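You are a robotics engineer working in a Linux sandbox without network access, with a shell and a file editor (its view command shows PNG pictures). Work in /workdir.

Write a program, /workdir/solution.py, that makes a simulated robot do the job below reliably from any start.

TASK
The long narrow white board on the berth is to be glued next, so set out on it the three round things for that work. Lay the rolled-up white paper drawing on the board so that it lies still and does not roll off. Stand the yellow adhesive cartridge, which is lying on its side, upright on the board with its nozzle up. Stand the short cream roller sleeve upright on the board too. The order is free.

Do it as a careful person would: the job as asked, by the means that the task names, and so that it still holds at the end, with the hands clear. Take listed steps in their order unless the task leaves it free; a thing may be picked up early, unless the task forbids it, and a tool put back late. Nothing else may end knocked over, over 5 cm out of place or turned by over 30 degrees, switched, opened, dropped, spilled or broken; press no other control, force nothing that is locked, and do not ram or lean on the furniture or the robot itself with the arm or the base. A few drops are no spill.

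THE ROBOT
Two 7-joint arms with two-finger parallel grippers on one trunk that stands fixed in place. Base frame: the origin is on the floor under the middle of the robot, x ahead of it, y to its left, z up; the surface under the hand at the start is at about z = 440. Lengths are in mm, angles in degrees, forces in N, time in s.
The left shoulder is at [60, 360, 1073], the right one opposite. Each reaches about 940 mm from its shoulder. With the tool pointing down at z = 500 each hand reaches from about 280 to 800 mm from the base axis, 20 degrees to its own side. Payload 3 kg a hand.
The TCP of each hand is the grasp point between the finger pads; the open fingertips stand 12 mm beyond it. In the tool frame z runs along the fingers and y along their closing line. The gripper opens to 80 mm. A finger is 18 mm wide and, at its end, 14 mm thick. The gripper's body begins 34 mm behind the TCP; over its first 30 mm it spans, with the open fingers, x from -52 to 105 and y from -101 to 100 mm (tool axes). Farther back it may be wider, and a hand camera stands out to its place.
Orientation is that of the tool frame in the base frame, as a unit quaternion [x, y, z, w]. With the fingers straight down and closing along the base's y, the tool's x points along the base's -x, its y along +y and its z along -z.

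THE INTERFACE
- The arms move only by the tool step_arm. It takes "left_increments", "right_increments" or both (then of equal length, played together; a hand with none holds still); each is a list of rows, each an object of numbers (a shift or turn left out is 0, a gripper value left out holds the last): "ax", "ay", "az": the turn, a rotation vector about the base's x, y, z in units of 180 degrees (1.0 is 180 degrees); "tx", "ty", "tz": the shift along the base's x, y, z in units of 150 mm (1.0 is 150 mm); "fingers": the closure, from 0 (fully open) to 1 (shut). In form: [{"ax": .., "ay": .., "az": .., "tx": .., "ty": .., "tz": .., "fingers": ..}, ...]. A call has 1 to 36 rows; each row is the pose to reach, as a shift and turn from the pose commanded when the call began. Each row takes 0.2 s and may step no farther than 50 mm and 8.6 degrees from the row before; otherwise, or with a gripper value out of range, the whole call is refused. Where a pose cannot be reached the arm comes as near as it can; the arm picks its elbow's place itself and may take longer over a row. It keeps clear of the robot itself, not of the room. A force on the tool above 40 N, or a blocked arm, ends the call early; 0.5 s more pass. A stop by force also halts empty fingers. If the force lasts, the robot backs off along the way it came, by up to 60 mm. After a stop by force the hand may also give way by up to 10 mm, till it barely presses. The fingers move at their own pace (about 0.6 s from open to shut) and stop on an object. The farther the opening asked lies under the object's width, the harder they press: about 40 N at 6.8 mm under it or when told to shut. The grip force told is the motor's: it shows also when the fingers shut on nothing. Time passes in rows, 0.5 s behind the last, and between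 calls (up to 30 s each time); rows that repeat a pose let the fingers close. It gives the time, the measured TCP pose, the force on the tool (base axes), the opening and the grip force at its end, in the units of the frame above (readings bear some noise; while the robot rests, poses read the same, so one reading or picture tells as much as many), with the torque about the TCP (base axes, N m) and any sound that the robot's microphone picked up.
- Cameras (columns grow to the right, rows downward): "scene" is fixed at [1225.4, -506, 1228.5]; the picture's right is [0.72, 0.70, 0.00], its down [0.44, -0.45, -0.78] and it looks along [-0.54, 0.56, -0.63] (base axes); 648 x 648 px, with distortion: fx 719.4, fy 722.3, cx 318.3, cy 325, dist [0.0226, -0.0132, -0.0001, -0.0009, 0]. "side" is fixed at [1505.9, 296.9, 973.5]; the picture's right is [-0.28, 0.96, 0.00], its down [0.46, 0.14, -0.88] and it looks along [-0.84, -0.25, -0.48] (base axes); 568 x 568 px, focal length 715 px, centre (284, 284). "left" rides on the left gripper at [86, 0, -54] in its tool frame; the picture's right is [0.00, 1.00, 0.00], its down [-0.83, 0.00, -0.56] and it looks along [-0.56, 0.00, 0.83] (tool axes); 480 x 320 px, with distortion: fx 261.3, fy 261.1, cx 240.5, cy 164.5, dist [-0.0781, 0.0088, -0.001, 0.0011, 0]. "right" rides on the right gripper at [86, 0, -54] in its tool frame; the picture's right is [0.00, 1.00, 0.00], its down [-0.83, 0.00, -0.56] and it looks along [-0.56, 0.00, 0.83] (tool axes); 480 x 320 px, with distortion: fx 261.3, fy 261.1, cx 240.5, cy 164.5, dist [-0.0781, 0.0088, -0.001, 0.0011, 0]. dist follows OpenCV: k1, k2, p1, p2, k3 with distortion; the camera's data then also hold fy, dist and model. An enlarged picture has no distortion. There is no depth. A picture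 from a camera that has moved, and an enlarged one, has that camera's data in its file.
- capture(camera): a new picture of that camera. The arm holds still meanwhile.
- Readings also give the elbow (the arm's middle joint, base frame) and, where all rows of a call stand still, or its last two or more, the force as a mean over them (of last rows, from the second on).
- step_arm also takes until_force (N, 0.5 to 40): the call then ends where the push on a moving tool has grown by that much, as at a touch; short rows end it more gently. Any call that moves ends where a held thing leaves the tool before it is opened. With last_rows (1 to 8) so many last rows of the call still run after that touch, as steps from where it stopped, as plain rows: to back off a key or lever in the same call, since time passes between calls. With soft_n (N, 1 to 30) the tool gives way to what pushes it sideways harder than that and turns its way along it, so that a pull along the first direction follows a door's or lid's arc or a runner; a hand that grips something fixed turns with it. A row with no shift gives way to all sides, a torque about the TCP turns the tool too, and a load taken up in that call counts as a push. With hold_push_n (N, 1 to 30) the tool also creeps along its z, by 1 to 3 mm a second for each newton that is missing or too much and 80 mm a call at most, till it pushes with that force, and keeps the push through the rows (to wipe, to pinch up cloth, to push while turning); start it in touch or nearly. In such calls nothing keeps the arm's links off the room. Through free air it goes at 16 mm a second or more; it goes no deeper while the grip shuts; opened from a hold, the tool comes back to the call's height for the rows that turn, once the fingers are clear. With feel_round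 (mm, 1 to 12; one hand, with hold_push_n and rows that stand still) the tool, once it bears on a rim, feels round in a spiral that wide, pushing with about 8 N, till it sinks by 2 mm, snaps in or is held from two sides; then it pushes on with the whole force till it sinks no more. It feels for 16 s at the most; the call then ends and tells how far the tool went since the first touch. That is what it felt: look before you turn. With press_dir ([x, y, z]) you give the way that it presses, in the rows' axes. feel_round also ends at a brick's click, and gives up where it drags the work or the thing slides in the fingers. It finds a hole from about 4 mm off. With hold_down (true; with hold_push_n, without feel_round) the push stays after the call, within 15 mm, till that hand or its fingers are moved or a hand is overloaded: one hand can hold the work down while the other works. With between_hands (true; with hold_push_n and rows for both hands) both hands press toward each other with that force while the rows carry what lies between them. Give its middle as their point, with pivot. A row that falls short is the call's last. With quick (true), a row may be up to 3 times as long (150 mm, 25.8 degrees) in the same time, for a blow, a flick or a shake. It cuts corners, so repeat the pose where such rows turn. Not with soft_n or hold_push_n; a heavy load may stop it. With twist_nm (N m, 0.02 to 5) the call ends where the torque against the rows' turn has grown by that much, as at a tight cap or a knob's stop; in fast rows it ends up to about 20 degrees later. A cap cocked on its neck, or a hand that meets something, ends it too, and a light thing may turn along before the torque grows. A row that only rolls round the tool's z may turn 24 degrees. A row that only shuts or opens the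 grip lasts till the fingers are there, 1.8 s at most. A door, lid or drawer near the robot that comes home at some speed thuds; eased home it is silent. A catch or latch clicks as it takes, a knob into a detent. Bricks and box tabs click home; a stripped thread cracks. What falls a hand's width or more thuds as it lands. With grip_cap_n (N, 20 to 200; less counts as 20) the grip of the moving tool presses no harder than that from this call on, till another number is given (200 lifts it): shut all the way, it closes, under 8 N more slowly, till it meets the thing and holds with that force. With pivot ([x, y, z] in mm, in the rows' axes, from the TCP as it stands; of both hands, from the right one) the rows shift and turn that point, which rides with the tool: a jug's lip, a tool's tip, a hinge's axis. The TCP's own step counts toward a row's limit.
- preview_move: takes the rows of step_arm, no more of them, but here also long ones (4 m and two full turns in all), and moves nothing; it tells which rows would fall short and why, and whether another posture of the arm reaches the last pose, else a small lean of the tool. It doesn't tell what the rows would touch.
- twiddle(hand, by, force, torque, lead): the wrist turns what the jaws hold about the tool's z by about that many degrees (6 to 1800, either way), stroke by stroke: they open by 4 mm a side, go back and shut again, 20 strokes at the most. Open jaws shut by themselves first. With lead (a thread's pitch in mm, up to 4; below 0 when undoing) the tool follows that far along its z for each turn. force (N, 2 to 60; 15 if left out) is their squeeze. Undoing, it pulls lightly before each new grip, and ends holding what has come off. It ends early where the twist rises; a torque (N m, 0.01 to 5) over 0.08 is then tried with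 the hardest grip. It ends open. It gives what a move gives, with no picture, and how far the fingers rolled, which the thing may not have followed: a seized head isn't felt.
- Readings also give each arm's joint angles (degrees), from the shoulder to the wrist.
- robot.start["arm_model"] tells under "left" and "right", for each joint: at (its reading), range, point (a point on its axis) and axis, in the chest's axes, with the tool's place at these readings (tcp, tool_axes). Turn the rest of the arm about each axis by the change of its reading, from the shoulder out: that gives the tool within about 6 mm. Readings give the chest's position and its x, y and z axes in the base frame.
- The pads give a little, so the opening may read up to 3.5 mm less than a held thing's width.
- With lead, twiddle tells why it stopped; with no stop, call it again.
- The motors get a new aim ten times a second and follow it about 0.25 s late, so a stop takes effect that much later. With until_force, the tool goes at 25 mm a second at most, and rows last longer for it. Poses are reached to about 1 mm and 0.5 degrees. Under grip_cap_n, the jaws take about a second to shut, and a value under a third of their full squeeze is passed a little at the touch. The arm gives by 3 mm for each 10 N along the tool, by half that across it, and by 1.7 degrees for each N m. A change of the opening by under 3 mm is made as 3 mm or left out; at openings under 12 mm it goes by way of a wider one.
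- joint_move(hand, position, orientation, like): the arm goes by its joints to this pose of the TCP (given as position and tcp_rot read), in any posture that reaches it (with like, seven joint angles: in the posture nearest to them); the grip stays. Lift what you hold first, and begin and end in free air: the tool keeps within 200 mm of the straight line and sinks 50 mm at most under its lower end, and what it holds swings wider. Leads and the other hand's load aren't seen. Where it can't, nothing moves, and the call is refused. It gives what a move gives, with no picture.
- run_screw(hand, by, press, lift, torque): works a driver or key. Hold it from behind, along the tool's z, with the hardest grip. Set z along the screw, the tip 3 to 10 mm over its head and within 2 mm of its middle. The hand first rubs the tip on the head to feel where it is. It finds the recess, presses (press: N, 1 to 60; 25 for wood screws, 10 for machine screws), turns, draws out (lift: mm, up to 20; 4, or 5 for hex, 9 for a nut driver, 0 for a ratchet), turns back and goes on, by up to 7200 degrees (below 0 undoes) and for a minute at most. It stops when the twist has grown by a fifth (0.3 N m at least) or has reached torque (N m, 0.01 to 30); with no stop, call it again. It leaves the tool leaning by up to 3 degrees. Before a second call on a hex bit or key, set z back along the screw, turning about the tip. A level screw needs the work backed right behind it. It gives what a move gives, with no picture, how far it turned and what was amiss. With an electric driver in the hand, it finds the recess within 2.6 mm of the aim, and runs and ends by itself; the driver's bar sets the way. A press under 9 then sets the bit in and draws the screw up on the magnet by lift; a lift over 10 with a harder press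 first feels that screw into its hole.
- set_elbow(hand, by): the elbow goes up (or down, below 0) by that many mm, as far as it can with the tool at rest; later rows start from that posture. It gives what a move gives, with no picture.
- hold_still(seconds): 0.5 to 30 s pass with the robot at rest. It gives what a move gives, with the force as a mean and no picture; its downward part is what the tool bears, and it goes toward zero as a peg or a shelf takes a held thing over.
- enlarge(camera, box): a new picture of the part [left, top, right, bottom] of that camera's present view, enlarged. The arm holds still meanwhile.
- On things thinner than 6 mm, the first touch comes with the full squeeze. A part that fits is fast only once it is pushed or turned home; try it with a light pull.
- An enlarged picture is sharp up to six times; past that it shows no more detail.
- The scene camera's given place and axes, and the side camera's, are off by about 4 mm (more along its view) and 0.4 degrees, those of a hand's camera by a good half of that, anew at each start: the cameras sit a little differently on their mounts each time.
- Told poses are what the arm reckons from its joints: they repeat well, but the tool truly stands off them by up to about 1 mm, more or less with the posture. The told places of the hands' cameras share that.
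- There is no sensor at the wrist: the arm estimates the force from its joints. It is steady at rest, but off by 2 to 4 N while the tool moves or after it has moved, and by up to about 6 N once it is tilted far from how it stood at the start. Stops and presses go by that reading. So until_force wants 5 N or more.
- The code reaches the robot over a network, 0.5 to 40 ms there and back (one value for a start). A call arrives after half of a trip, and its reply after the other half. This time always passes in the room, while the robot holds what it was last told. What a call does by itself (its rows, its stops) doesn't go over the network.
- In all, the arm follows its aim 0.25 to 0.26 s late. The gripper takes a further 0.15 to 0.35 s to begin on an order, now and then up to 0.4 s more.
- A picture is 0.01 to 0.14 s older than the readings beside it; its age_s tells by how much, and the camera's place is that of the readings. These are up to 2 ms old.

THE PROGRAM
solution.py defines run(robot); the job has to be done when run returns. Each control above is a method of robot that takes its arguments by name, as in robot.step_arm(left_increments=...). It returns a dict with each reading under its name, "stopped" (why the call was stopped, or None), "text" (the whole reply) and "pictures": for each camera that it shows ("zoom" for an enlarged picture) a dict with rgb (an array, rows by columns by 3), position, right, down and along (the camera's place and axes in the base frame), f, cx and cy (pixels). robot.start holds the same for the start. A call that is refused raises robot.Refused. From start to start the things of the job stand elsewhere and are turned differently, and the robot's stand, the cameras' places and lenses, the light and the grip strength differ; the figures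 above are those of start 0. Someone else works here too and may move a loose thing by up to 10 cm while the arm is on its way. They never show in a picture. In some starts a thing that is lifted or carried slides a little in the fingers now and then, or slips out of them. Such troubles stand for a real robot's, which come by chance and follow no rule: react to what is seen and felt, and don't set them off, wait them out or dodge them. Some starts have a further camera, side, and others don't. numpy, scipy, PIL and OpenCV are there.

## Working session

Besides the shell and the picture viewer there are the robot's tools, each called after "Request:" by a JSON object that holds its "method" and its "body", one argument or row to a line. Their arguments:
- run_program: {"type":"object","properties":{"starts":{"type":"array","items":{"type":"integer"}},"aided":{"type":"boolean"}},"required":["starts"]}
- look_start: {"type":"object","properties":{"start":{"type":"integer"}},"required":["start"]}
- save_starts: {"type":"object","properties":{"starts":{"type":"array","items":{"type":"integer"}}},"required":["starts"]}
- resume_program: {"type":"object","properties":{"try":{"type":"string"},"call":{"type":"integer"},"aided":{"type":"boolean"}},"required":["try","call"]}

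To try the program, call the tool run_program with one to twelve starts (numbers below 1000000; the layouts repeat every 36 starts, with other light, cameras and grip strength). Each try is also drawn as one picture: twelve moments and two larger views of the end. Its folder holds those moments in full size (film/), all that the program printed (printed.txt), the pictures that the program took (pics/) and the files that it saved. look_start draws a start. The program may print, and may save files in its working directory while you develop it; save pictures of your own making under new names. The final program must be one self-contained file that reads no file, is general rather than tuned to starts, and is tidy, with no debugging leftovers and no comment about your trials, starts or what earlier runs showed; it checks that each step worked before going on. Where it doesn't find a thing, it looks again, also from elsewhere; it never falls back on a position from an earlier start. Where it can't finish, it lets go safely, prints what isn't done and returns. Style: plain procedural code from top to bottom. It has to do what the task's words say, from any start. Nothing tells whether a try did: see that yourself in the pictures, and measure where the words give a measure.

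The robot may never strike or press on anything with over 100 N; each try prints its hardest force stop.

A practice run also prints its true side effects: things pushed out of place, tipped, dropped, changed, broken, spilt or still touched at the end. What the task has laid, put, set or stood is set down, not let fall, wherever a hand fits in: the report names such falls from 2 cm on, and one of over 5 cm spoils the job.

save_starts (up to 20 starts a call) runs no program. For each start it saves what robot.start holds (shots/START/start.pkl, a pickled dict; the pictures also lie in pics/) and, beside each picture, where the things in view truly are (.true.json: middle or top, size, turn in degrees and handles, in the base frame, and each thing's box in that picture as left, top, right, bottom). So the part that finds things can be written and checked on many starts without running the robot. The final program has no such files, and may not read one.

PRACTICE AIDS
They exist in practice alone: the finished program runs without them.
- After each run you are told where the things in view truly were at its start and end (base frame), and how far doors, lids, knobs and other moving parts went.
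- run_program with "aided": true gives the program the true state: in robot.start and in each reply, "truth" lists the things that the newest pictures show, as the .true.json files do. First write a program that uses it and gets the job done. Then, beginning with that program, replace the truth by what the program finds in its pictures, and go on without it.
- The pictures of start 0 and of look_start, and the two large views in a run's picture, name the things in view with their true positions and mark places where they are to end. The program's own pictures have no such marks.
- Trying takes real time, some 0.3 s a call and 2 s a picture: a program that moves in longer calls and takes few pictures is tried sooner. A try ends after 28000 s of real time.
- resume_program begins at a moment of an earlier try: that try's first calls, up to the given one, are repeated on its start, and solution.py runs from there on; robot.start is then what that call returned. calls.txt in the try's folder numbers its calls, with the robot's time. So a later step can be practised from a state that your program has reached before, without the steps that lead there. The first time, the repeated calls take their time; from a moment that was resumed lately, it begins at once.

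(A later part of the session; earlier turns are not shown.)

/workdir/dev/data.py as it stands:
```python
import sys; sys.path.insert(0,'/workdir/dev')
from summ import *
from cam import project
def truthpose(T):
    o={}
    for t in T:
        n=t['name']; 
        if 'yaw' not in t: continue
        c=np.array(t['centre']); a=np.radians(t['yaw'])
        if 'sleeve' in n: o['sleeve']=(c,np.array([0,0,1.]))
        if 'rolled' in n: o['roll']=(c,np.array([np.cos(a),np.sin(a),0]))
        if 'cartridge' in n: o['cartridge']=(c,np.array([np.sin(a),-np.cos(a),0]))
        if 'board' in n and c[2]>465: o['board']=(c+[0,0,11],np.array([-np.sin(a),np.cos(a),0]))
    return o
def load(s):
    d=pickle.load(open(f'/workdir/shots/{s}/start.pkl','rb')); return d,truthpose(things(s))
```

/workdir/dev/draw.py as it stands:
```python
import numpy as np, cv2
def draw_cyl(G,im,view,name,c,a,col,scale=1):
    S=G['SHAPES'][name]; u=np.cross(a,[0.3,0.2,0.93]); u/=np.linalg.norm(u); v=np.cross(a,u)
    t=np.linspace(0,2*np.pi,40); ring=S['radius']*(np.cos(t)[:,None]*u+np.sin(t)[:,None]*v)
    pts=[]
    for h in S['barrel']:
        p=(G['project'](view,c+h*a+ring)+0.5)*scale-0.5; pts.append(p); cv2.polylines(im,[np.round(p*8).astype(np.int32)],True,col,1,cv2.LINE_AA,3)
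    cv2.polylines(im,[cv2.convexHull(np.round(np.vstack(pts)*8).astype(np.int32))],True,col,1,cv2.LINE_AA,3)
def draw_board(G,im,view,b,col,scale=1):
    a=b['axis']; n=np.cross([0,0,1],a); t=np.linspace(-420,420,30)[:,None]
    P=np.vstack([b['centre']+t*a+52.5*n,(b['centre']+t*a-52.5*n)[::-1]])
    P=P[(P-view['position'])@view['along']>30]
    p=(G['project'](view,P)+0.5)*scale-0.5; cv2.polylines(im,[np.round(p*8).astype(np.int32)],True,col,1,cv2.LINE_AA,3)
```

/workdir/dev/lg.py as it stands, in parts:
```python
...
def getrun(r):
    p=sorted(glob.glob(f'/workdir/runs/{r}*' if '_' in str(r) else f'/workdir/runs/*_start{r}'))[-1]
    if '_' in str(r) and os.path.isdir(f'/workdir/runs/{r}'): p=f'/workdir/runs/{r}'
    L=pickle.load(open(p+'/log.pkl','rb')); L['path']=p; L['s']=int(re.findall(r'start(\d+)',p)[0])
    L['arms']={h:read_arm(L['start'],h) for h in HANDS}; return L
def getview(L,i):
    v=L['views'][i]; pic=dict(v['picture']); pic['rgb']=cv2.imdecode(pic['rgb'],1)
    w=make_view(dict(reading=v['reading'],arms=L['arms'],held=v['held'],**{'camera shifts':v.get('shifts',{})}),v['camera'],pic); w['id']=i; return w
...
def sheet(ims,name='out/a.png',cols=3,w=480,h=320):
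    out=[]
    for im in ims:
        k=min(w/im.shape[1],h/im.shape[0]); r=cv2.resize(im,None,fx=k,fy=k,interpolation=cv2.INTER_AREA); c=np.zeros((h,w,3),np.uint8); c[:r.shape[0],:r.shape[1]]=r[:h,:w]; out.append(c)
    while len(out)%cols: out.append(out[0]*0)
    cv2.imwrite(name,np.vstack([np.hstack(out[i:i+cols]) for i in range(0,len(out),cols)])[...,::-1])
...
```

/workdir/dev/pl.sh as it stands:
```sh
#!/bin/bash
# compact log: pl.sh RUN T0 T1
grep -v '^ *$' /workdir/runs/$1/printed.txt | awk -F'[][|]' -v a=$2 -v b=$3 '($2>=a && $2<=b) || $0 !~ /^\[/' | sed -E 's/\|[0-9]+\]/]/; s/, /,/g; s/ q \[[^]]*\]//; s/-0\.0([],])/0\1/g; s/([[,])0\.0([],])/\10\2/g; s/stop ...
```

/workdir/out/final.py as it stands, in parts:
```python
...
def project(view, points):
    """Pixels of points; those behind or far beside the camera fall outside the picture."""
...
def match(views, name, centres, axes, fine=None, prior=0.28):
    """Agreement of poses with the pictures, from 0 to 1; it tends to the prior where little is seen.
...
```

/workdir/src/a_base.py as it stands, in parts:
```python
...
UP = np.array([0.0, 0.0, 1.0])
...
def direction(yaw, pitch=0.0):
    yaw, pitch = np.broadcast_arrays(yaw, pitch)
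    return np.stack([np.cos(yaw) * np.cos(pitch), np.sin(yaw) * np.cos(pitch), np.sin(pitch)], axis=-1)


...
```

Request:
{"method": "run_program", "body": {
  "starts": [72,85,80,87,92,95]
}}

```text
start 72: the program ran to its end; ended at 302 s after 166 calls; force stops 0; side effects: none; picture: runs/017_start72/film.png
truly, at the start (base frame, mm): roller sleeve middle [666.0, -151.0, 490.0], turned 59.0 degrees; lining board middle [650.0, 186.0, 473.0], turned -86.0 degrees; rolled joinery drawing middle [506.0, -196.0, 467.0], turned 145.0 degrees; bonding adhesive cartridge middle [488.0, 20.0, 463.0], turned -108.0 degrees; work light cord middle [574.0, 74.0, 797.0]; lining board middle [670.0, 198.0, 451.0], turned -88.0 degrees; oak wedge middle [560.0, 390.0, 454.0], turned -103.0 degrees; brass tee middle [483.0, 389.0, 459.0], turned -95.0 degrees; parts crate middle [430.0, 445.0, 502.0], turned -87.0 degrees; work light plug middle [350.0, -450.0, 482.0], turned 0.0 degrees; oak wedge middle [390.0, 390.0, 454.0], turned -99.0 degrees; brass hinge middle [560.0, 505.0, 447.0], turned -79.0 degrees; door catch middle [475.0, 505.0, 455.0], turned -99.0 degrees; bronze union middle [590.0, 555.0, 469.0], turned -90.0 degrees; small clamp middle [298.0, -14.0, 449.0], turned -80.0 degrees; dust cloth middle [750.0, -501.0, 441.0], its own corners [[616.0, -297.0, 441.0], [578.0, -658.0, 441.0], [876.0, -698.0, 441.0], [913.0, -337.0, 442.0]], 100% lying open
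truly, at the end (base frame, mm): roller sleeve middle [375.0, 170.0, 534.0], turned 27.0 degrees; lining board middle [650.0, 186.0, 473.0], turned -86.0 degrees; rolled joinery drawing middle [553.0, 178.0, 500.0], turned -178.0 degrees; bonding adhesive cartridge middle [493.0, 36.0, 464.0], turned -108.0 degrees; work light cord middle [561.0, 77.0, 800.0]

start 85: the simulator could not run this start; take another

start 80: the program ran to its end; ended at 600 s after 329 calls; force stops 0; side effects: none; picture: runs/017_start80/film.png
truly, at the start (base frame, mm): roller sleeve middle [713.0, -182.0, 490.0], turned 92.0 degrees; lining board middle [700.0, 136.0, 473.0], turned -86.0 degrees; rolled joinery drawing middle [515.0, -391.0, 468.0], turned 160.0 degrees; bonding adhesive cartridge middle [538.0, -30.0, 463.0], turned -108.0 degrees; work light cord middle [610.0, 23.0, 796.0]; brass tee middle [533.0, 339.0, 459.0], turned -95.0 degrees; oak wedge middle [610.0, 340.0, 454.0], turned -103.0 degrees; parts crate middle [480.0, 395.0, 502.0], turned -87.0 degrees; brass hinge middle [610.0, 455.0, 447.0], turned -79.0 degrees; oak wedge middle [440.0, 340.0, 454.0], turned -99.0 degrees; door catch middle [525.0, 455.0, 455.0], turned -99.0 degrees; lining board middle [720.0, 148.0, 451.0], turned -87.0 degrees; bronze union middle [640.0, 505.0, 469.0], turned -90.0 degrees; deck cleat middle [440.0, 455.0, 460.0], turned -87.0 degrees; brass elbow middle [360.0, 335.0, 460.0], turned -89.0 degrees; brass hinge middle [355.0, 455.0, 447.0], turned -102.0 degrees
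truly, at the end (base frame, mm): roller sleeve middle [439.0, 117.0, 534.0], turned 91.0 degrees; lining board middle [700.0, 137.0, 473.0], turned -86.0 degrees; rolled joinery drawing middle [603.0, 129.0, 500.0], turned -176.0 degrees; bonding adhesive cartridge middle [558.0, 51.0, 463.0], turned 94.0 degrees; work light cord middle [597.0, 62.0, 798.0]

start 87: the program ran to its end; ended at 191 s after 89 calls; force stops 0; side effects: work light cord was pushed out of place; work light cord is still touched; picture: runs/017_start87/film.png
truly, at the start (base frame, mm): roller sleeve middle [744.0, -185.0, 490.0], turned -97.0 degrees; lining board middle [700.0, 86.0, 473.0], turned -86.0 degrees; rolled joinery drawing middle [576.0, -251.0, 466.0], turned 176.0 degrees; bonding adhesive cartridge middle [538.0, -80.0, 463.0], turned -108.0 degrees; work light cord middle [606.0, -30.0, 796.0]; brass tee middle [533.0, 289.0, 459.0], turned -95.0 degrees; oak wedge middle [610.0, 290.0, 454.0], turned -103.0 degrees; parts crate middle [480.0, 345.0, 502.0], turned -87.0 degrees; lining board middle [720.0, 98.0, 451.0], turned -88.0 degrees; oak wedge middle [440.0, 290.0, 454.0], turned -99.0 degrees; door catch middle [525.0, 405.0, 455.0], turned -99.0 degrees; brass hinge middle [610.0, 405.0, 447.0], turned -79.0 degrees; small clamp middle [348.0, -114.0, 449.0], turned -80.0 degrees; work light plug middle [400.0, -550.0, 482.0], turned 0.0 degrees; brass elbow middle [360.0, 285.0, 460.0], turned -89.0 degrees; deck cleat middle [440.0, 405.0, 460.0], turned -87.0 degrees
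truly, at the end (base frame, mm): roller sleeve middle [422.0, 64.0, 534.0], turned -98.0 degrees; lining board middle [700.0, 86.0, 473.0], turned -86.0 degrees; rolled joinery drawing middle [583.0, 75.0, 500.0], turned -176.0 degrees; bonding adhesive cartridge middle [334.0, 55.0, 600.0], turned -117.0 degrees; work light cord middle [505.0, -28.0, 932.0]

start 92: the program ran to its end; ended at 280 s after 131 calls; force stops 0; side effects: none; picture: runs/017_start92/film.png
truly, at the start (base frame, mm): roller sleeve middle [684.0, -74.0, 490.0], turned -109.0 degrees; lining board middle [650.0, 136.0, 473.0], turned -86.0 degrees; rolled joinery drawing middle [508.0, -266.0, 468.0], turned 155.0 degrees; bonding adhesive cartridge middle [488.0, -30.0, 463.0], turned -108.0 degrees; work light cord middle [564.0, 25.0, 796.0]; brass tee middle [483.0, 339.0, 459.0], turned -95.0 degrees; oak wedge middle [560.0, 340.0, 454.0], turned -103.0 degrees; parts crate middle [430.0, 395.0, 502.0], turned -87.0 degrees; oak wedge middle [390.0, 340.0, 454.0], turned -99.0 degrees; lining board middle [670.0, 148.0, 451.0], turned -88.0 degrees; brass hinge middle [560.0, 455.0, 447.0], turned -79.0 degrees; door catch middle [475.0, 455.0, 455.0], turned -99.0 degrees; bronze union middle [590.0, 505.0, 469.0], turned -90.0 degrees; deck cleat middle [390.0, 455.0, 460.0], turned -87.0 degrees; brass elbow middle [310.0, 335.0, 460.0], turned -89.0 degrees; work light plug middle [350.0, -500.0, 482.0], turned 0.0 degrees
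truly, at the end (base frame, mm): roller sleeve middle [372.0, 116.0, 534.0], turned -107.0 degrees; lining board middle [650.0, 136.0, 473.0], turned -86.0 degrees; rolled joinery drawing middle [537.0, 139.0, 499.0], turned 2.0 degrees; bonding adhesive cartridge middle [275.0, 115.0, 600.0], turned -101.0 degrees; work light cord middle [498.0, 55.0, 797.0]

start 95: the program ran to its end; ended at 302 s after 166 calls; force stops 0; side effects: none; picture: runs/017_start95/film.png
truly, at the start (base frame, mm): roller sleeve middle [696.0, -215.0, 490.0], turned -176.0 degrees; lining board middle [650.0, 186.0, 473.0], turned -86.0 degrees; rolled joinery drawing middle [463.0, -277.0, 469.0], turned -175.0 degrees; bonding adhesive cartridge middle [488.0, 20.0, 463.0], turned -108.0 degrees; work light cord middle [558.0, 69.0, 797.0]; brass tee middle [483.0, 389.0, 459.0], turned -95.0 degrees; parts crate middle [430.0, 445.0, 502.0], turned -87.0 degrees; oak wedge middle [390.0, 390.0, 454.0], turned -99.0 degrees; oak wedge middle [560.0, 390.0, 454.0], turned -103.0 degrees; lining board middle [670.0, 198.0, 451.0], turned -88.0 degrees; work light plug middle [350.0, -450.0, 482.0], turned 0.0 degrees; trim batten middle [212.0, 230.0, 449.0], turned -90.0 degrees; door catch middle [475.0, 505.0, 455.0], turned -99.0 degrees; deck cleat middle [390.0, 505.0, 460.0], turned -87.0 degrees; small clamp middle [298.0, -14.0, 449.0], turned -80.0 degrees; brass hinge middle [560.0, 505.0, 447.0], turned -79.0 degrees
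truly, at the end (base frame, mm): roller sleeve middle [367.0, 163.0, 534.0], turned -175.0 degrees; lining board middle [651.0, 178.0, 473.0], turned -85.0 degrees; rolled joinery drawing middle [539.0, 169.0, 500.0], turned -176.0 degrees; bonding adhesive cartridge middle [486.0, 16.0, 464.0], turned -108.0 degrees; work light cord middle [550.0, 67.0, 801.0]
```

```bash
cd /workdir && dev/pl.sh 017_start72 0 2000 170 | awk '/grasps cartridge/{f=1} f' | grep -v '^\[[0-9]*\] loc \(roll\|slee\)' | head -50; tail -3 runs/017_start72/printed.txt | cut -c1-200
```

```text
[140] grasps cartridge [('r',0.94,[10,0,2],[0.1,0.2,-1.0],[-0.9,0.3,0]),('l',1.05,[10,0,2],[0.1,0.2,-1.0],[-0.9,0.3,0])]
[140] route r [492,13,594] cost 0.14 top 636
[151] send r 7 [491,13,594] z [0.1,0.2,-1.0] e1 w 70.1 g 0 F [0,1,-1] 
[151] loc cart v29 _ [479,37,464] ax[-0.95,0.32,0] m0.64 
[153] send r 6 [485,25,525] z [0.1,0.2,-1.0] e1 w 70.1 g 0 F [0,0,2] 
[153] loc cart v30 _ [495,38,464] ax[-0.95,0.3,0] m0.53 
[155] send r 4 [481,13,594] z [0.1,0.2,-1.0] e1 w 70.1 g 0 F [1,2,0] 
[157] loc cart v31 _ [496,36,464] ax[-0.95,0.31,0] m0.68 
[157] grasps cartridge [('r',0.74,[10,0,2],[0.1,0.2,-1.0],[-0.9,0.3,0]),('l',1.06,[10,0,2],[0.1,0.2,-1.0],[-0.9,0.3,0])]
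[157] route r [499,11,594] cost 0.02 top 596
[166] send r 1 [499,11,595] z [0.1,0.2,-1.0] e0 w 70.1 g 0 F [1,-1,-1] 
[166] loc cart v35 _ [481,36,464] ax[-0.95,0.32,0] m0.62 
[168] send r 6 [487,24,526] z [0,0.2,-1.0] e1 w 70.1 g 0 F [0,3,0] 
[168] loc cart v36 _ [496,38,466] ax[-0.95,0.31,-0.02] m0.53 
[170] send r 4 [483,12,593] z [0.1,0.2,-1.0] e1 w 70.1 g 0 F [0,3,0] 
[172] loc cart v37 _ [496,37,465] ax[-0.95,0.32,0.01] m0.67 
[172] grasps cartridge [('r',0.73,[10,0,2],[0,0.2,-1.0],[-0.9,0.3,0]),('l',1.05,[10,0,2],[0,0.2,-1.0],[-0.9,0.3,0])]
[172] route r [499,11,595] cost 0.02 top 596
[181] send r 1 [499,12,595] z [0,0.2,-1.0] e0 w 70.1 g 0 F [0,2,2] 
[181] loc cart v41 _ [481,36,464] ax[-0.95,0.31,0] m0.62 
[183] send r 7 [487,23,525] z [0.1,0.2,-1.0] e0 w 70.1 g 0 F [0,0,-1] 
[183] loc cart v42 _ [495,37,464] ax[-0.95,0.31,0] m0.54 
[185] send r 4 [483,11,594] z [0.1,0.2,-1.0] e1 w 70.1 g 0 F [0,1,-1] 
[187] loc cart v43 _ [496,36,464] ax[-0.95,0.31,0] m0.67 
[187] grasps cartridge [('r',0.83,[3,0,2],[0.1,0.2,-1.0],[-0.9,0.3,0]),('l',1.13,[3,0,2],[0.1,0.2,-1.0],[-0.9,0.3,0])]
[187] route r [492,13,594] cost 0.01 top 595
[196] send r 1 [493,13,594] z [0,0.2,-1.0] e1 w 70.1 g 0 F [0,2,0] 
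[196] loc cart v47 _ [478,37,464] ax[-0.95,0.32,0] m0.63 
[198] send r 6 [478,27,525] z [0.1,0.2,-1.0] e1 w 70.1 g 0 F [0,3,1] 
[198] loc cart v48 _ [495,38,464] ax[-0.95,0.3,0] m0.53 
[200] send r 4 [473,15,594] z [0.1,0.2,-1.0] e1 w 70.1 g 0 F [0,-1,0] 
[202] loc cart v49 _ [495,36,464] ax[-0.95,0.31,0] m0.71 
[202] grasps cartridge [('r',0.73,[10,0,2],[0.1,0.2,-1.0],[-1.0,0.3,0]),('l',1.05,[10,0,2],[0.1,0.2,-1.0],[-1.0,0.3,0])]
[202] route r [498,11,594] cost 0.02 top 596
[210] send r 1 [498,11,594] z [0,0.2,-1.0] e0 w 70.1 g 0 F [-1,0,1] 
[210] loc cart v53 _ [481,36,464] ax[-0.95,0.31,0] m0.62 
[212] send r 6 [487,22,524] z [0.1,0.2,-1.0] e1 w 70.1 g 0 F [0,1,0] 
[212] loc cart v54 _ [496,38,465] ax[-0.95,0.31,-0.01] m0.53 
[214] send r 4 [483,11,594] z [0.1,0.2,-1.0] e1 w 70.1 g 0 F [1,1,-2] 
[216] loc cart v55 _ [496,36,464] ax[-0.95,0.31,0] m0.67 
[216] grasps cartridge [('r',0.75,[10,0,2],[0.1,0.2,-1.0],[-0.9,0.3,0]),('l',1.07,[10,0,2],[0.1,0.2,-1.0],[-0.9,0.3,0])]
[216] route r [499,11,594] cost 0.02 top 595
[225] send r 1 [499,12,594] z [0.1,0.2,-1.0] e1 w 70.1 g 0 F [0,2,2] 
[225] loc cart v59 _ [481,36,464] ax[-0.95,0.32,0] m0.62 
[227] send r 6 [487,22,525] z [0,0.2,-1.0] e1 w 70.1 g 0 F [1,1,0] 
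[227] loc cart v60 _ [493,29,464] ax[-0.95,0.3,0] m0.52 
[229] send r 4 [483,11,594] z [0,0.2,-1.0] e1 w 70.1 g 0 F [0,2,-2] 
[231] loc cart v61 _ [496,36,464] ax[-0.95,0.31,0] m0.68 
[231] grasps cartridge [('r',0.73,[10,0,2],[0.1,0.2,-1.0],[-1.0,0.3,0]),('l',1.06,[10,0,2],[0.1,0.2,-1.0],[-1.0,0.3,0])]
[231] route r [499,11,594] cost 0.02 top 595
[301|844] locate cartridge [89, 90, 91, 92] cartridge_ [493, 36, 464] ax[-0.95, 0.31, 0.0] m0.65 
Not done: cartridge not set out on the board.
                                                                                                                                                                                                        
```

View /workdir/runs/017_start72/film.png

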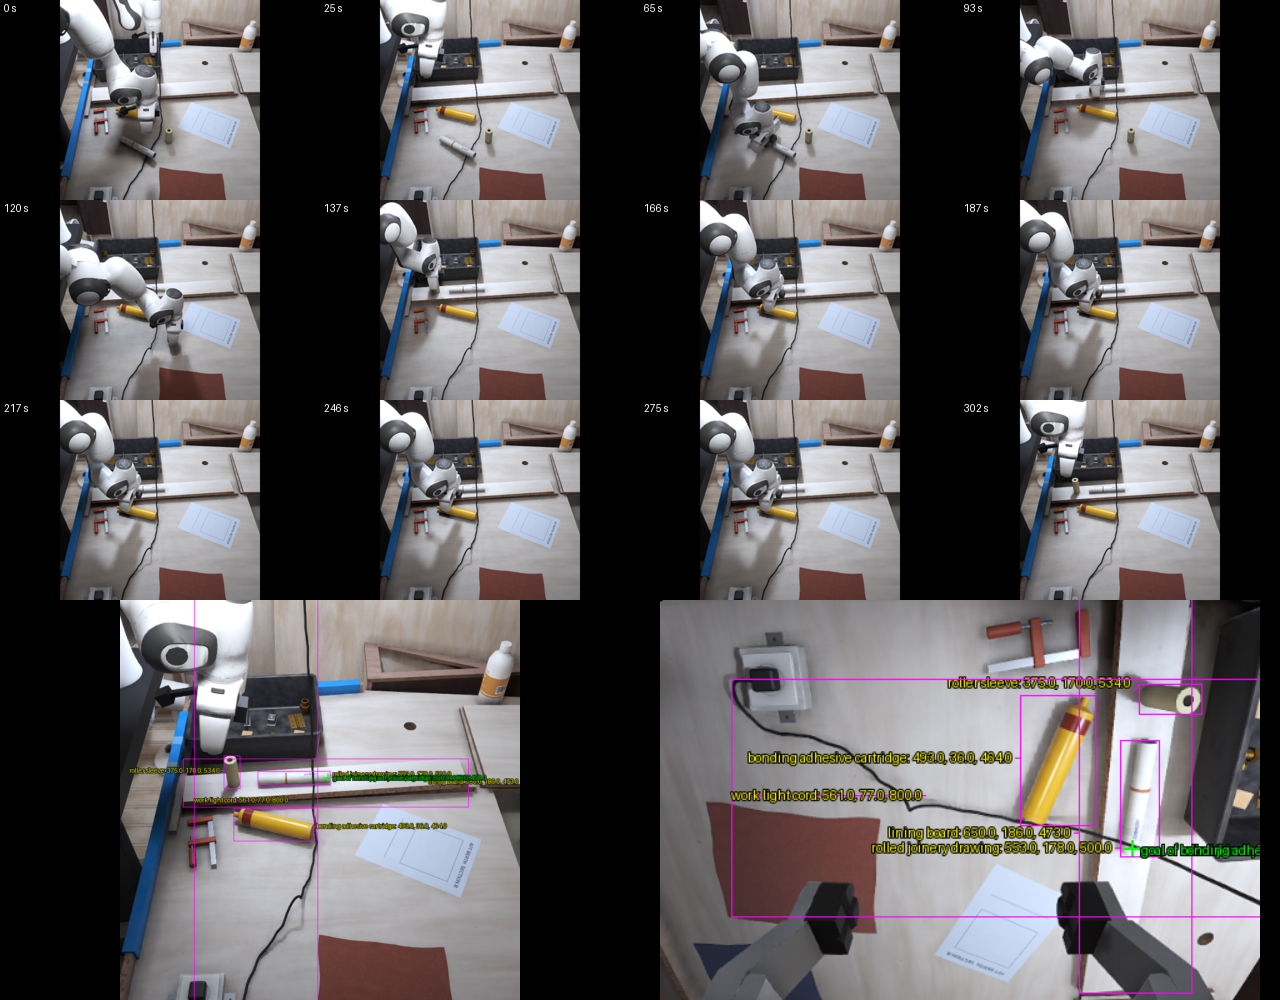

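```bash
cd /workdir && python3 dev/lg.py 017_start72:29,30,31; for r in 80 95; do echo == $r; dev/pl.sh 017_start$r 0 2000 150 | awk '/grasps cartridge/{f=1} f' | grep -v '^\[[0-9]*\] loc \(roll\|slee\)' | head -24; done
```

```text
== 80
[145] grasps cartridge []
[145] route r [420,-140,950] cost 0.28 top 950
[155] send r 13 [419,-140,951] z [-0.2,0,-1.0] e1 w 57.6 g 0 F [0,1,0] 
[155] route l [563,3,622] cost 0.36 top 1000
[162] send l 18 [563,4,622] z [0,0.3,-0.9] e1 w 70.1 g 0 F [1,1,-1] 
[162] loc cart v29 _ [560,50,464] ax[-1.0,-0.07,0] m0.82 
[164] send l 6 [562,22,557] z [0,0.3,-0.9] e1 w 70.1 g 0 F [2,0,1] 
[164] loc cart v30 _ [561,47,464] ax[-1.0,-0.05,0] m0.74 
[167] send l 11 [561,41,510] z [0,0.3,-0.9] e0 w 70.1 g 0 F [1,0,1] 
[169] send l 14 [561,40,497] z [0,0.3,-0.9] e21 w 70.1 g 0 F [2,0,0] STOP8: force
[172] send l 10 [562,13,492] z [0,0.3,-0.9] e0 w 70.1 g 0 F [2,0,-1] 
[172] send l 2 [562,13,506] z [0,0.3,-0.9] e0 w 70.1 g 0 F [3,0,0] 
[174] send l 6 [561,41,510] z [0,0.3,-0.9] e1 w 70.1 g 0 F [2,1,-1] 
[176] send l 14 [561,42,498] z [0,0.3,-0.9] e22 w 70.1 g 0 F [2,-2,0] STOP7: force
[179] send l 10 [562,14,493] z [0,0.3,-0.9] e1 w 70.1 g 0 F [1,0,0] 
[180] send l 2 [562,14,507] z [0,0.3,-0.9] e1 w 70.1 g 0 F [2,1,-1] 
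[181] send l 6 [561,40,510] z [0,0.3,-0.9] e1 w 70.1 g 0 F [3,1,0] 
[183] send l 14 [561,41,497] z [0,0.3,-0.9] e21 w 70.1 g 0 F [3,0,-1] STOP8: force
[186] send l 10 [562,14,492] z [0,0.3,-0.9] e0 w 70.1 g 0 F [2,-1,0] 
[187] send l 2 [562,14,507] z [0,0.3,-0.9] e1 w 70.1 g 0 F [2,0,-1] 
[188] send l 6 [561,40,510] z [0,0.3,-0.9] e1 w 70.1 g 0 F [2,-1,-2] 
[190] send l 14 [561,40,497] z [0,0.3,-0.9] e21 w 70.1 g 0 F [2,-1,0] STOP7: force
[193] send l 10 [562,13,492] z [0,0.3,-0.9] e0 w 70.1 g 0 F [3,-1,-1] 
[194] send l 2 [562,13,507] z [0,0.3,-0.9] e1 w 70.1 g 0 F [2,1,-2] 
== 95
[142] grasps cartridge [('r',1.06,[3,0,2],[0.1,0.2,-1.0],[-0.9,0.3,0]),('l',1.07,[3,0,2],[0.1,0.2,-1.0],[-0.9,0.3,0])]
[142] route r [483,-5,595] cost 0.14 top 636
[152] send r 7 [483,-3,596] z [0.1,0.2,-1.0] e1 w 70.3 g 0 F [-1,0,1] 
[152] loc cart v29 _ [471,16,466] ax[-0.95,0.32,-0.02] m0.64 
[154] send r 6 [469,4,527] z [0.1,0.2,-1.0] e1 w 70.3 g 0 F [0,0,0] 
[154] loc cart v30 _ [489,10,464] ax[-0.95,0.31,0] m0.61 
[156] send r 4 [464,-7,596] z [0.1,0.2,-1.0] e0 w 70.3 g 0 F [0,1,1] 
[158] loc cart v31 _ [490,14,466] ax[-0.95,0.31,-0.02] m0.76 
[158] grasps cartridge [('r',0.84,[3,0,2],[0,0,-1.0],[-1.0,0.3,0]),('l',1.1,[3,0,2],[0,0,-1.0],[-1.0,0.3,0])]
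[158] route r [491,14,598] cost 0.03 top 599
[166] send r 2 [491,15,599] z [0,0,-1.0] e1 w 70.3 g 0 F [0,0,0] 
[166] loc cart v35 _ [473,15,465] ax[-0.95,0.31,-0.01] m0.67 
[169] send r 7 [474,15,527] z [0,0,-1.0] e1 w 70.3 g 0 F [1,-1,2] 
[169] loc cart v36 _ [489,15,464] ax[-0.95,0.31,0] m0.68 
[170] send r 4 [473,15,597] z [0,0,-1.0] e0 w 70.3 g 0 F [1,2,-1] 
[172] loc cart v37 _ [490,15,466] ax[-0.96,0.29,-0.02] m0.75 
[172] grasps cartridge [('r',0.95,[3,0,2],[0,0,-1.0],[-1.0,0.3,0]),('l',1.1,[3,0,2],[0,0,-1.0],[-1.0,0.3,0])]
[172] route r [490,15,598] cost 0.02 top 599
[181] send r 1 [490,14,598] z [0,0,-1.0] e0 w 70.3 g 0 F [-1,2,0] 
[181] loc cart v41 _ [473,15,466] ax[-0.95,0.31,-0.02] m0.65 
[183] send r 7 [475,14,528] z [0,0,-1.0] e1 w 70.3 g 0 F [0,1,-1] 
[183] loc cart v42 _ [489,15,464] ax[-0.95,0.3,0] m0.69 
[185] send r 4 [474,15,598] z [0,0,-1.0] e0 w 70.3 g 0 F [1,2,0] 
[187] loc cart v43 _ [491,14,466] ax[-0.95,0.3,-0.02] m0.75 
```

View /workdir/out/a.png

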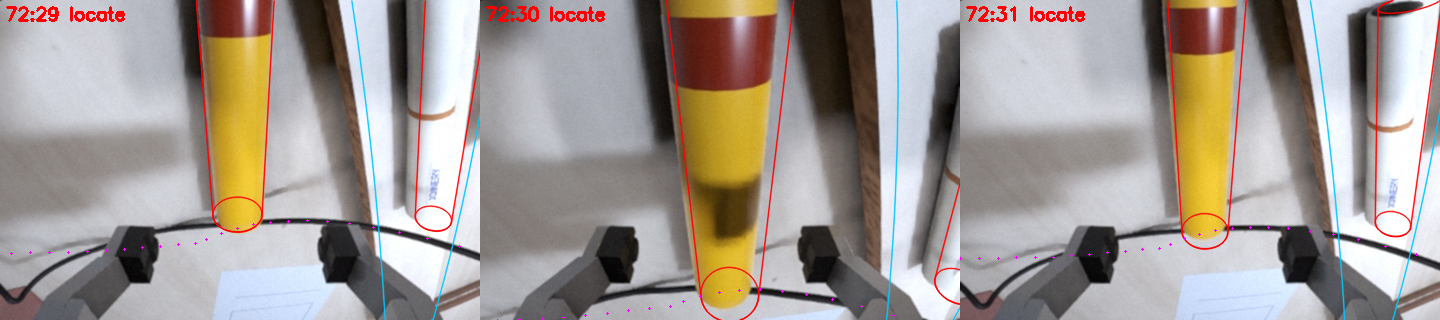

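```bash
cd /workdir && cat > dev/t_c1.py <<'EOF'
import sys; sys.argv=sys.argv[:1]
exec(open('/workdir/dev/lg.py').read().split("if __name__")[0])
ims=[]
for r,ids,c,yaw in (('017_start72',(29,30),[493,36,464],162),('017_start95',(29,30),[486,16,464],162),('017_start80',(29,30),[558,51,463],184)):
    L=getrun(r); c=np.array(c,float); a=direction(np.radians(yaw))
    for i in ids:
        v=getview(L,i); im=cv2.resize(v['rgb'],None,fx=1.5,fy=1.5,interpolation=cv2.INTER_CUBIC)
        s=np.cross(UP,a); th=np.linspace(0,np.pi,15)[:,None]
        for along in (-116,62,89,99):
            for p in project(v,c+along*a+24*(np.cos(th)*s+np.sin(th)*UP)): cv2.circle(im,(int(p[0]*1.5+.25),int(p[1]*1.5+.25)),1,(0,0,255),-1)
        ims.append(im)
        sl=np.arange(-30,31,5.)
        print(r,i,'coarse',np.round(match([v],'cartridge',c+sl[:,None]*a,np.tile(a,(len(sl),1))),2))
        print(r,i,'fine  ',np.round(match([v],'cartridge',c+sl[:,None]*a,np.tile(a,(len(sl),1)),3.0),2))
sheet(ims,cols=2,w=720,h=480)
EOF
python3 dev/t_c1.py
```

```text
017_start72 29 coarse [0.49 0.49 0.49 0.48 0.48 0.65 0.6  0.5  0.6  0.72 0.68 0.62 0.63]
017_start72 29 fine   [0.34 0.33 0.33 0.32 0.32 0.41 0.32 0.31 0.37 0.48 0.43 0.42 0.41]
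017_start72 30 coarse [0.42 0.41 0.38 0.4  0.41 0.53 0.6  0.42 0.43 0.42 0.43 0.58 0.55]
017_start72 30 fine   [0.27 0.26 0.23 0.23 0.24 0.29 0.32 0.25 0.25 0.24 0.26 0.3  0.32]
017_start95 29 coarse [0.47 0.45 0.46 0.45 0.52 0.66 0.55 0.51 0.56 0.65 0.65 0.61 0.6 ]
017_start95 29 fine   [0.39 0.37 0.37 0.35 0.37 0.56 0.38 0.41 0.43 0.51 0.49 0.49 0.48]
017_start95 30 coarse [0.43 0.41 0.4  0.4  0.48 0.66 0.49 0.43 0.45 0.45 0.46 0.46 0.51]
017_start95 30 fine   [0.38 0.34 0.33 0.32 0.34 0.48 0.33 0.34 0.37 0.36 0.36 0.36 0.36]
017_start80 29 coarse [0.48 0.49 0.52 0.47 0.52 0.68 0.77 0.54 0.51 0.53 0.5  0.48 0.49]
017_start80 29 fine   [0.37 0.37 0.4  0.35 0.37 0.43 0.56 0.38 0.36 0.37 0.36 0.35 0.34]
017_start80 30 coarse [0.43 0.43 0.43 0.42 0.43 0.59 0.67 0.46 0.43 0.45 0.43 0.41 0.39]
017_start80 30 fine   [0.35 0.38 0.39 0.35 0.37 0.4  0.49 0.38 0.35 0.38 0.36 0.34 0.34]
```

View /workdir/out/a.png

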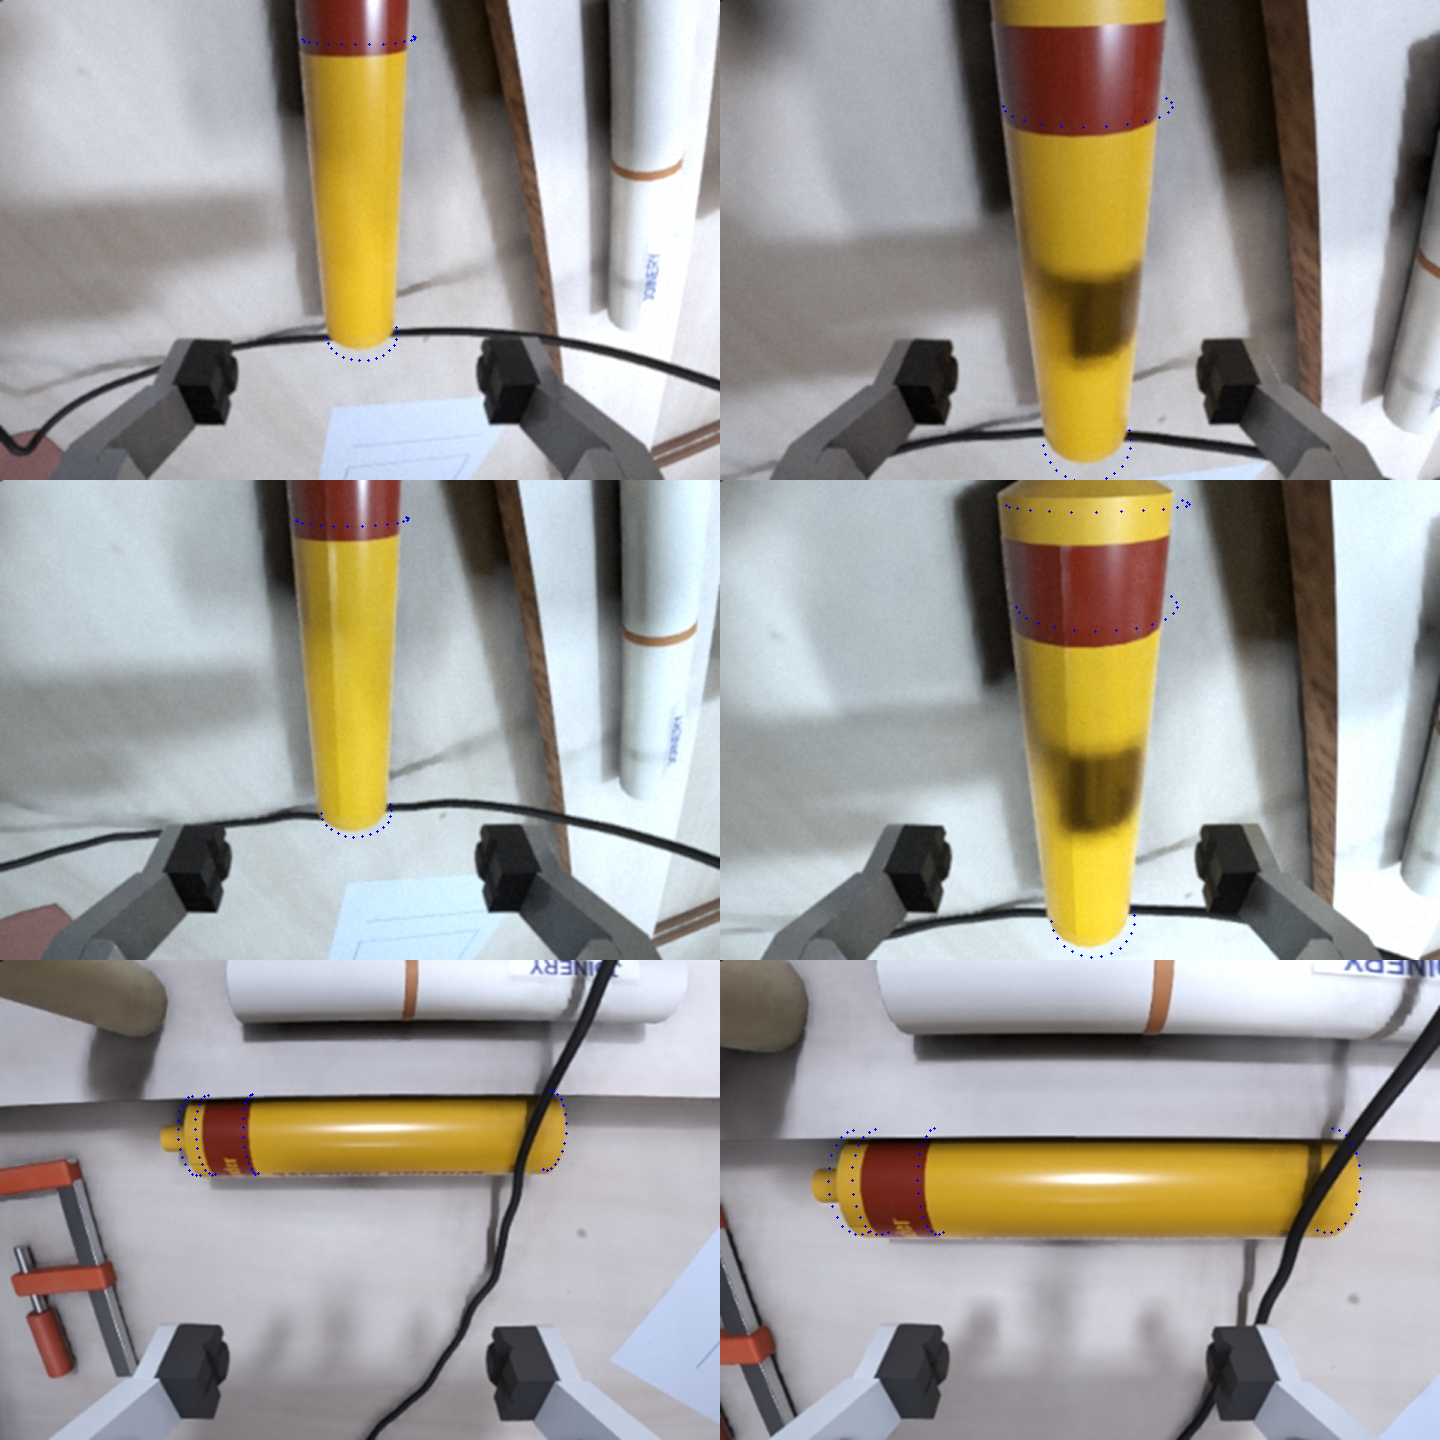

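```bash
cd /workdir && dev/pl.sh 017_start80 0 146 150 | grep -v 'route\|loc \(roll\|slee\)' | cut -c1-140 | head -40; python3 - <<'EOF'
import json,glob
t=json.load(open(glob.glob('/workdir/shots/0/pics/*scene.true.json')[0]))
for x in (t if isinstance(t,list) else t.get('things',t)):
    s=json.dumps(x)
    if 'cartridge' in s or 'sleeve' in s or 'drawing' in s: print(s[:400])
EOF
```

```text
[3] send l 11 [380,301,830] z [-0.1,0,-1.0] e1 w 80.0 g 0 F [1,1,0] 
[5] send r 6 [420,-119,821] z [-0.3,0,-0.9] e1 w 80.0 g 0 F [-2,2,0] 
[5] BOARD board_ [702,135,484] ax[1.0,0.07,0] m0.71
[5] loc cart v0 _ [540,-30,465] ax[-0.95,0.31,0.01] m0.75 
[5] stock True board_ [702,135,484] ax[1.0,0.07,0] m0.71
[5] cord [[484,-555,443],[683,-118,443],[646,121,600]] {}
[16] send r 5 [420,-140,950] z [-0.2,0,-1.0] e0 w 80.0 g 0 F [-1,2,0] 
[19] send l 6 [336,147,761] z [-0.3,0,-1.0] e1 w 80.0 g 0 F [1,0,0] 
[23] send l 10 [370,330,1000] z [-0.2,0,-1.0] e1 w 80.0 g 0 F [1,0,0] 
[27] send r 10 [655,-169,760] z [-0.4,-0.3,-0.9] e1 w 80.0 g 0 F [1,0,2] 
[27] BOARD board_ [702,135,484] ax[1.0,0.07,0] m0.74
[27] loc cart v2 _ [539,-30,465] ax[-0.96,0.29,0.01] m0.73 
[27] stock True board_ [702,135,484] ax[1.0,0.07,0] m0.74
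[27] BOARD board_ [700,135,484] ax[1.0,0.07,0] m0.74
[27] loc cart v2 _ [540,-31,464] ax[-0.96,0.28,0] m0.74 
[27] stock True board_ [700,135,484] ax[1.0,0.07,0] m0.74
[27] cord [[483,-553,443],[684,-117,443],[646,121,601]] {'scene': [-2,0,2],'side': [0,0,0]}
[27] grasps roll [('r',0.42,[-40,0,2],[0,0,-1.0],[-0.9,0.4,0]),('r',0.8,[59,0,12],[0.1,-0.2,-1.0],[0.9,-0.4,0.1])]
[60] send r 11 [478,-378,592] z [0,0,-1.0] e1 w 54.1 g 0 F [0,1,0] 
[62] send r 7 [481,-375,518] z [0,0.0,-1.0] e1 w 54.1 g 0 F [0,0,-1] 
[66] send r 14 [480,-376,462] z [0,0,-1.0] e1 w 54.1 g 0 F [-1,1,0] 
[68] send r 3 [481,-376,462] z [0.1,0,-1.0] e0 w 30.4 g 19 F [1,1,-1] 
[70] send r 6 [480,-376,501] z [0.1,0,-1.0] e1 w 30.4 g 19 F [-1,-1,-2] 
[74] send r 14 [484,-376,598] z [-0.6,0.2,-0.8] e1 w 30.4 g 19 F [-1,1,-1] 
[77] send r 14 [487,-379,690] z [-0.8,0.3,-0.5] e1 w 30.4 g 18 F [-2,0,-2] 
[79] shed
[79] hold [12] m0.54 [-39.4,0,0.8] ang 89.1
[79] placings [(0.26,-120,[0,0,-1.0],[-1.0,-0.1,0]),(4.31,-230,[0,0.0,-1.0],[1.0,0.1,0])]
[85] send r 13 [445,-123,591] z [-0.6,0,-0.8] e1 w 30.1 g 19 F [0,2,0] 
[88] send r 12 [472,119,542] z [0,0,-1.0] e1 w 30.1 g 19 F [0,1,0] 
[88] hold [13] m0.45 [-39.4,0,0.8] ang 89.1
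[93] send r 13 [540,123,515] z [0,0,-1.0] e1 w 30.1 g 18 F [-1,0,0] 
[94] send r 12 [540,124,508] z [0,0,-1.0] e21 w 30.1 g 19 F [-1,0,-1] STOP5: force
[95] send r 9 [541,124,508] z [0,0,-1.0] e21 w 30.1 g 19 F [0,1,0] STOP3: force
[95] hold [16] m0.54 [-60.1,0,0.1] ang 88.9
[97] send r 3 [541,124,508] z [0,0,-1.0] e0 w 36.2 g 0 F [0,1,0] 
[99] send r 3 [541,124,508] z [0,0,-1.0] e0 w 54.1 g 0 F [0,1,0] 
[100] send r 6 [541,124,578] z [0,0,-1.0] e1 w 54.1 g 0 F [-1,-1,-1] 
[102] loc cart v17 _ [562,54,464] ax[-1.0,-0.05,0] m0.59 
[102] grasps sleeve [('r',0.01,[0,0,32],[0,0,-1.0],[-1.0,0,0.0]),('r',0.04,[0,0,32],[0,0,-1.0],[-0.9,-0.5,0])]
{"name": "roller sleeve", "centre": [666.0, -151.0, 490.0], "size": [36.0, 36.0, 100.0], "yaw": 59.0, "tilt": 0, "foot_top_z": [440.0, 540.0], "box": [187, 413, 221, 482]}
{"name": "rolled joinery drawing", "centre": [514.0, -199.0, 466.0], "size": [210.0, 32.0, 32.0], "yaw": 145.0, "tilt": 6, "foot_top_z": [440.0, 492.0], "box": [97, 369, 126, 481]}
{"name": "bonding adhesive cartridge", "centre": [488.0, 20.0, 463.0], "size": [48.0, 48.0, 232.0], "yaw": -108.0, "tilt": 90, "foot_top_z": [434.0, 493.0], "box": [186, 300, 262, 400]}
```

View /workdir/runs/017_start80/film.png

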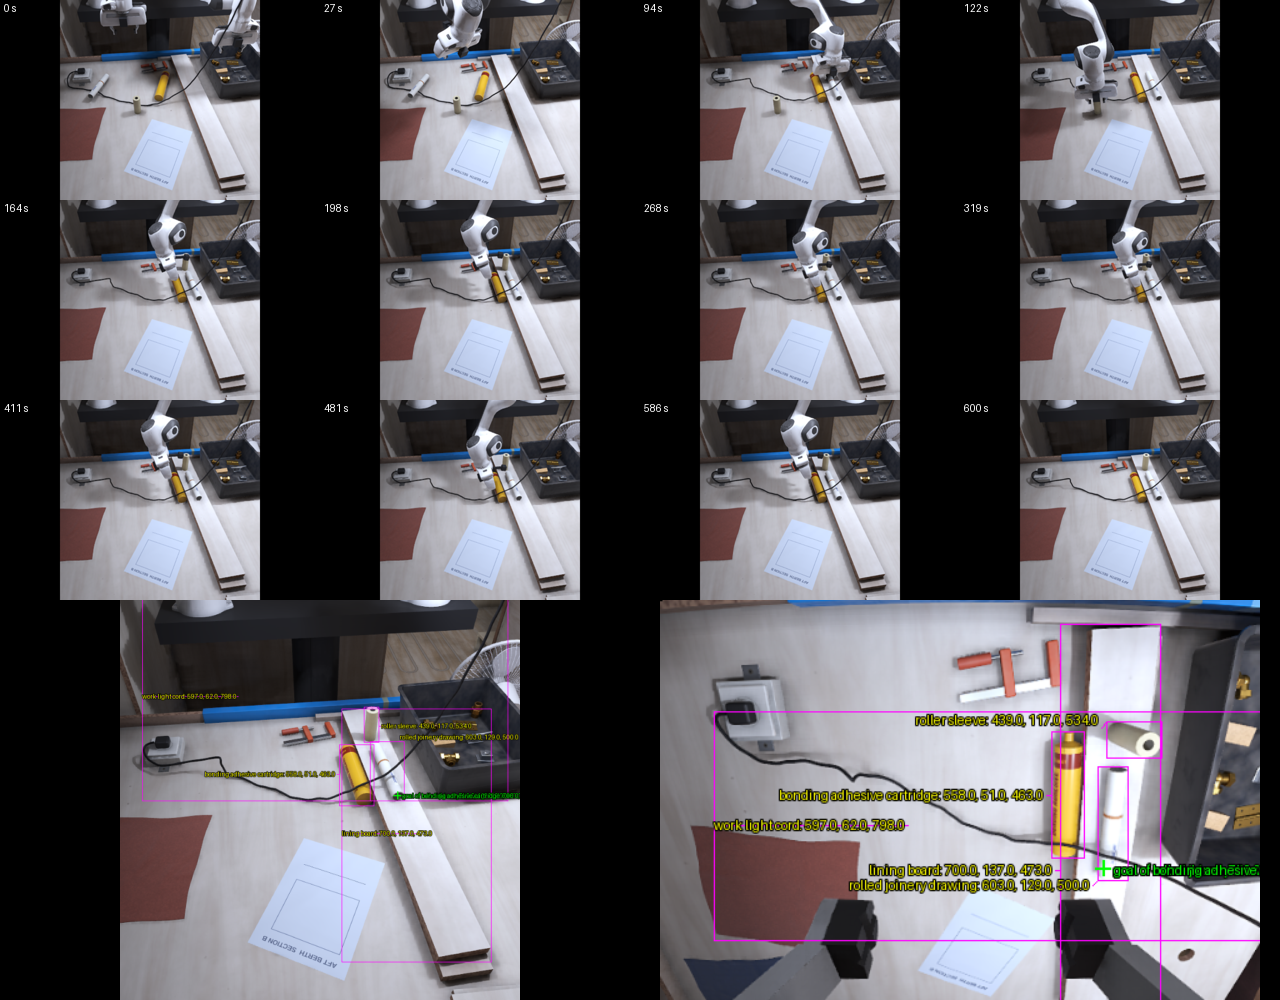

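```bash
cd /workdir && dev/pl.sh 017_start87 0 200 150 | grep -v 'route\|loc \(cart\|slee\)\|BOARD\|stock' | cut -c1-130 | head -32
```

```text
[3] send l 10 [379,300,830] z [-0.1,0,-1.0] e1 w 80.0 g 0 F [-1,-1,0] 
[5] send r 9 [420,-120,820] z [-0.3,0,-0.9] e0 w 80.0 g 0 F [1,-2,-2] 
[5] loc roll v0 _ [571,-252,469] ax[-0.99,0.07,-0.12] m0.73 
[5] cord [[480,-587,443],[674,-148,443],[642,77,617]] {}
[18] send l 6 [370,331,1000] z [-0.2,0,-1.0] e1 w 80.0 g 0 F [-1,0,-1] 
[21] send r 6 [341,21,760] z [-0.3,0,-1.0] e1 w 80.0 g 0 F [1,-2,-2] 
[24] send r 9 [550,-146,760] z [0,0,-1.0] e1 w 80.0 g 0 F [0,0,-1] 
[24] loc roll v2 _ [574,-255,456] ax[-1.0,0.09,0] m0.69 
[24] loc roll v2 _ [573,-252,466] ax[-0.99,0.07,-0.1] m0.74 
[24] cord [[486,-584,443],[675,-142,443],[638,80,619]] {'scene': [4,-4,-3],'side': [1,1,-1]}
[24] grasps roll [('r',0.28,[-40,0,2],[0.1,0,-1.0],[-1.0,0.1,-0.1]),('r',0.9,[80,0,2],[0.1,0,-1.0],[1.0,-0.1,0.1])]
[56] send r 7 [521,-248,594] z [0.1,0,-1.0] e1 w 54.0 g 0 F [2,0,0] 
[56] loc roll v10 _ [579,-252,464] ax[-0.99,0.08,-0.07] m0.69 
[59] send r 7 [534,-249,523] z [0.1,0,-1.0] e1 w 54.0 g 0 F [0,0,0] 
[59] loc roll v11 _ [581,-251,461] ax[-1.0,0.06,-0.05] m0.58 
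[62] send r 13 [540,-249,461] z [0,0,-1.0] e1 w 54.0 g 0 F [0,0,0] 
[64] send r 3 [541,-249,461] z [0,0,-1.0] e1 w 30.5 g 17 F [1,-1,0] 
[66] send r 6 [540,-249,501] z [0,0,-1.0] e1 w 30.5 g 18 F [1,0,-1] 
[69] send r 14 [546,-249,599] z [-0.6,0,-0.8] e1 w 30.5 g 17 F [0,-2,-2] 
[72] send r 13 [549,-250,689] z [-0.9,0.1,-0.4] e1 w 30.5 g 17 F [-1,-2,-3] 
[74] shed
[74] hold [12] m0.55 [-36.9,0,2.5] ang 90.6
[74] placings [(0.22,-120,[0,0.0,-1.0],[-1.0,-0.1,0]),(3.97,-150,[0,0,-1.0],[1.0,0.1,0])]
[81] send r 20 [475,68,543] z [0,0.0,-1.0] e1 w 30.4 g 19 F [-1,0,1] 
[81] hold [13] m0.38 [-36.9,0,2.5] ang 90.6
[85] send r 13 [545,72,515] z [0,0,-1.0] e1 w 30.2 g 18 F [0,-1,-1] 
[87] send r 11 [545,72,501] z [0,0,-1.0] e13 w 30.2 g 18 F [1,0,1] STOP8: force
[87] hold [16] m0.56 [-41.2,0,3.7] ang 90.1
[89] send r 3 [545,72,501] z [0,0,-1.0] e0 w 36.2 g 0 F [2,0,0] 
[90] send r 3 [545,72,501] z [0,0,-1.0] e0 w 54.2 g 0 F [1,0,0] 
[92] send r 6 [545,73,570] z [0,0,-1.0] e1 w 54.2 g 0 F [2,-1,-2] 
[94] loc roll v17 _ [583,75,501] ax[-1.0,-0.07,0.01] m0.62 
```

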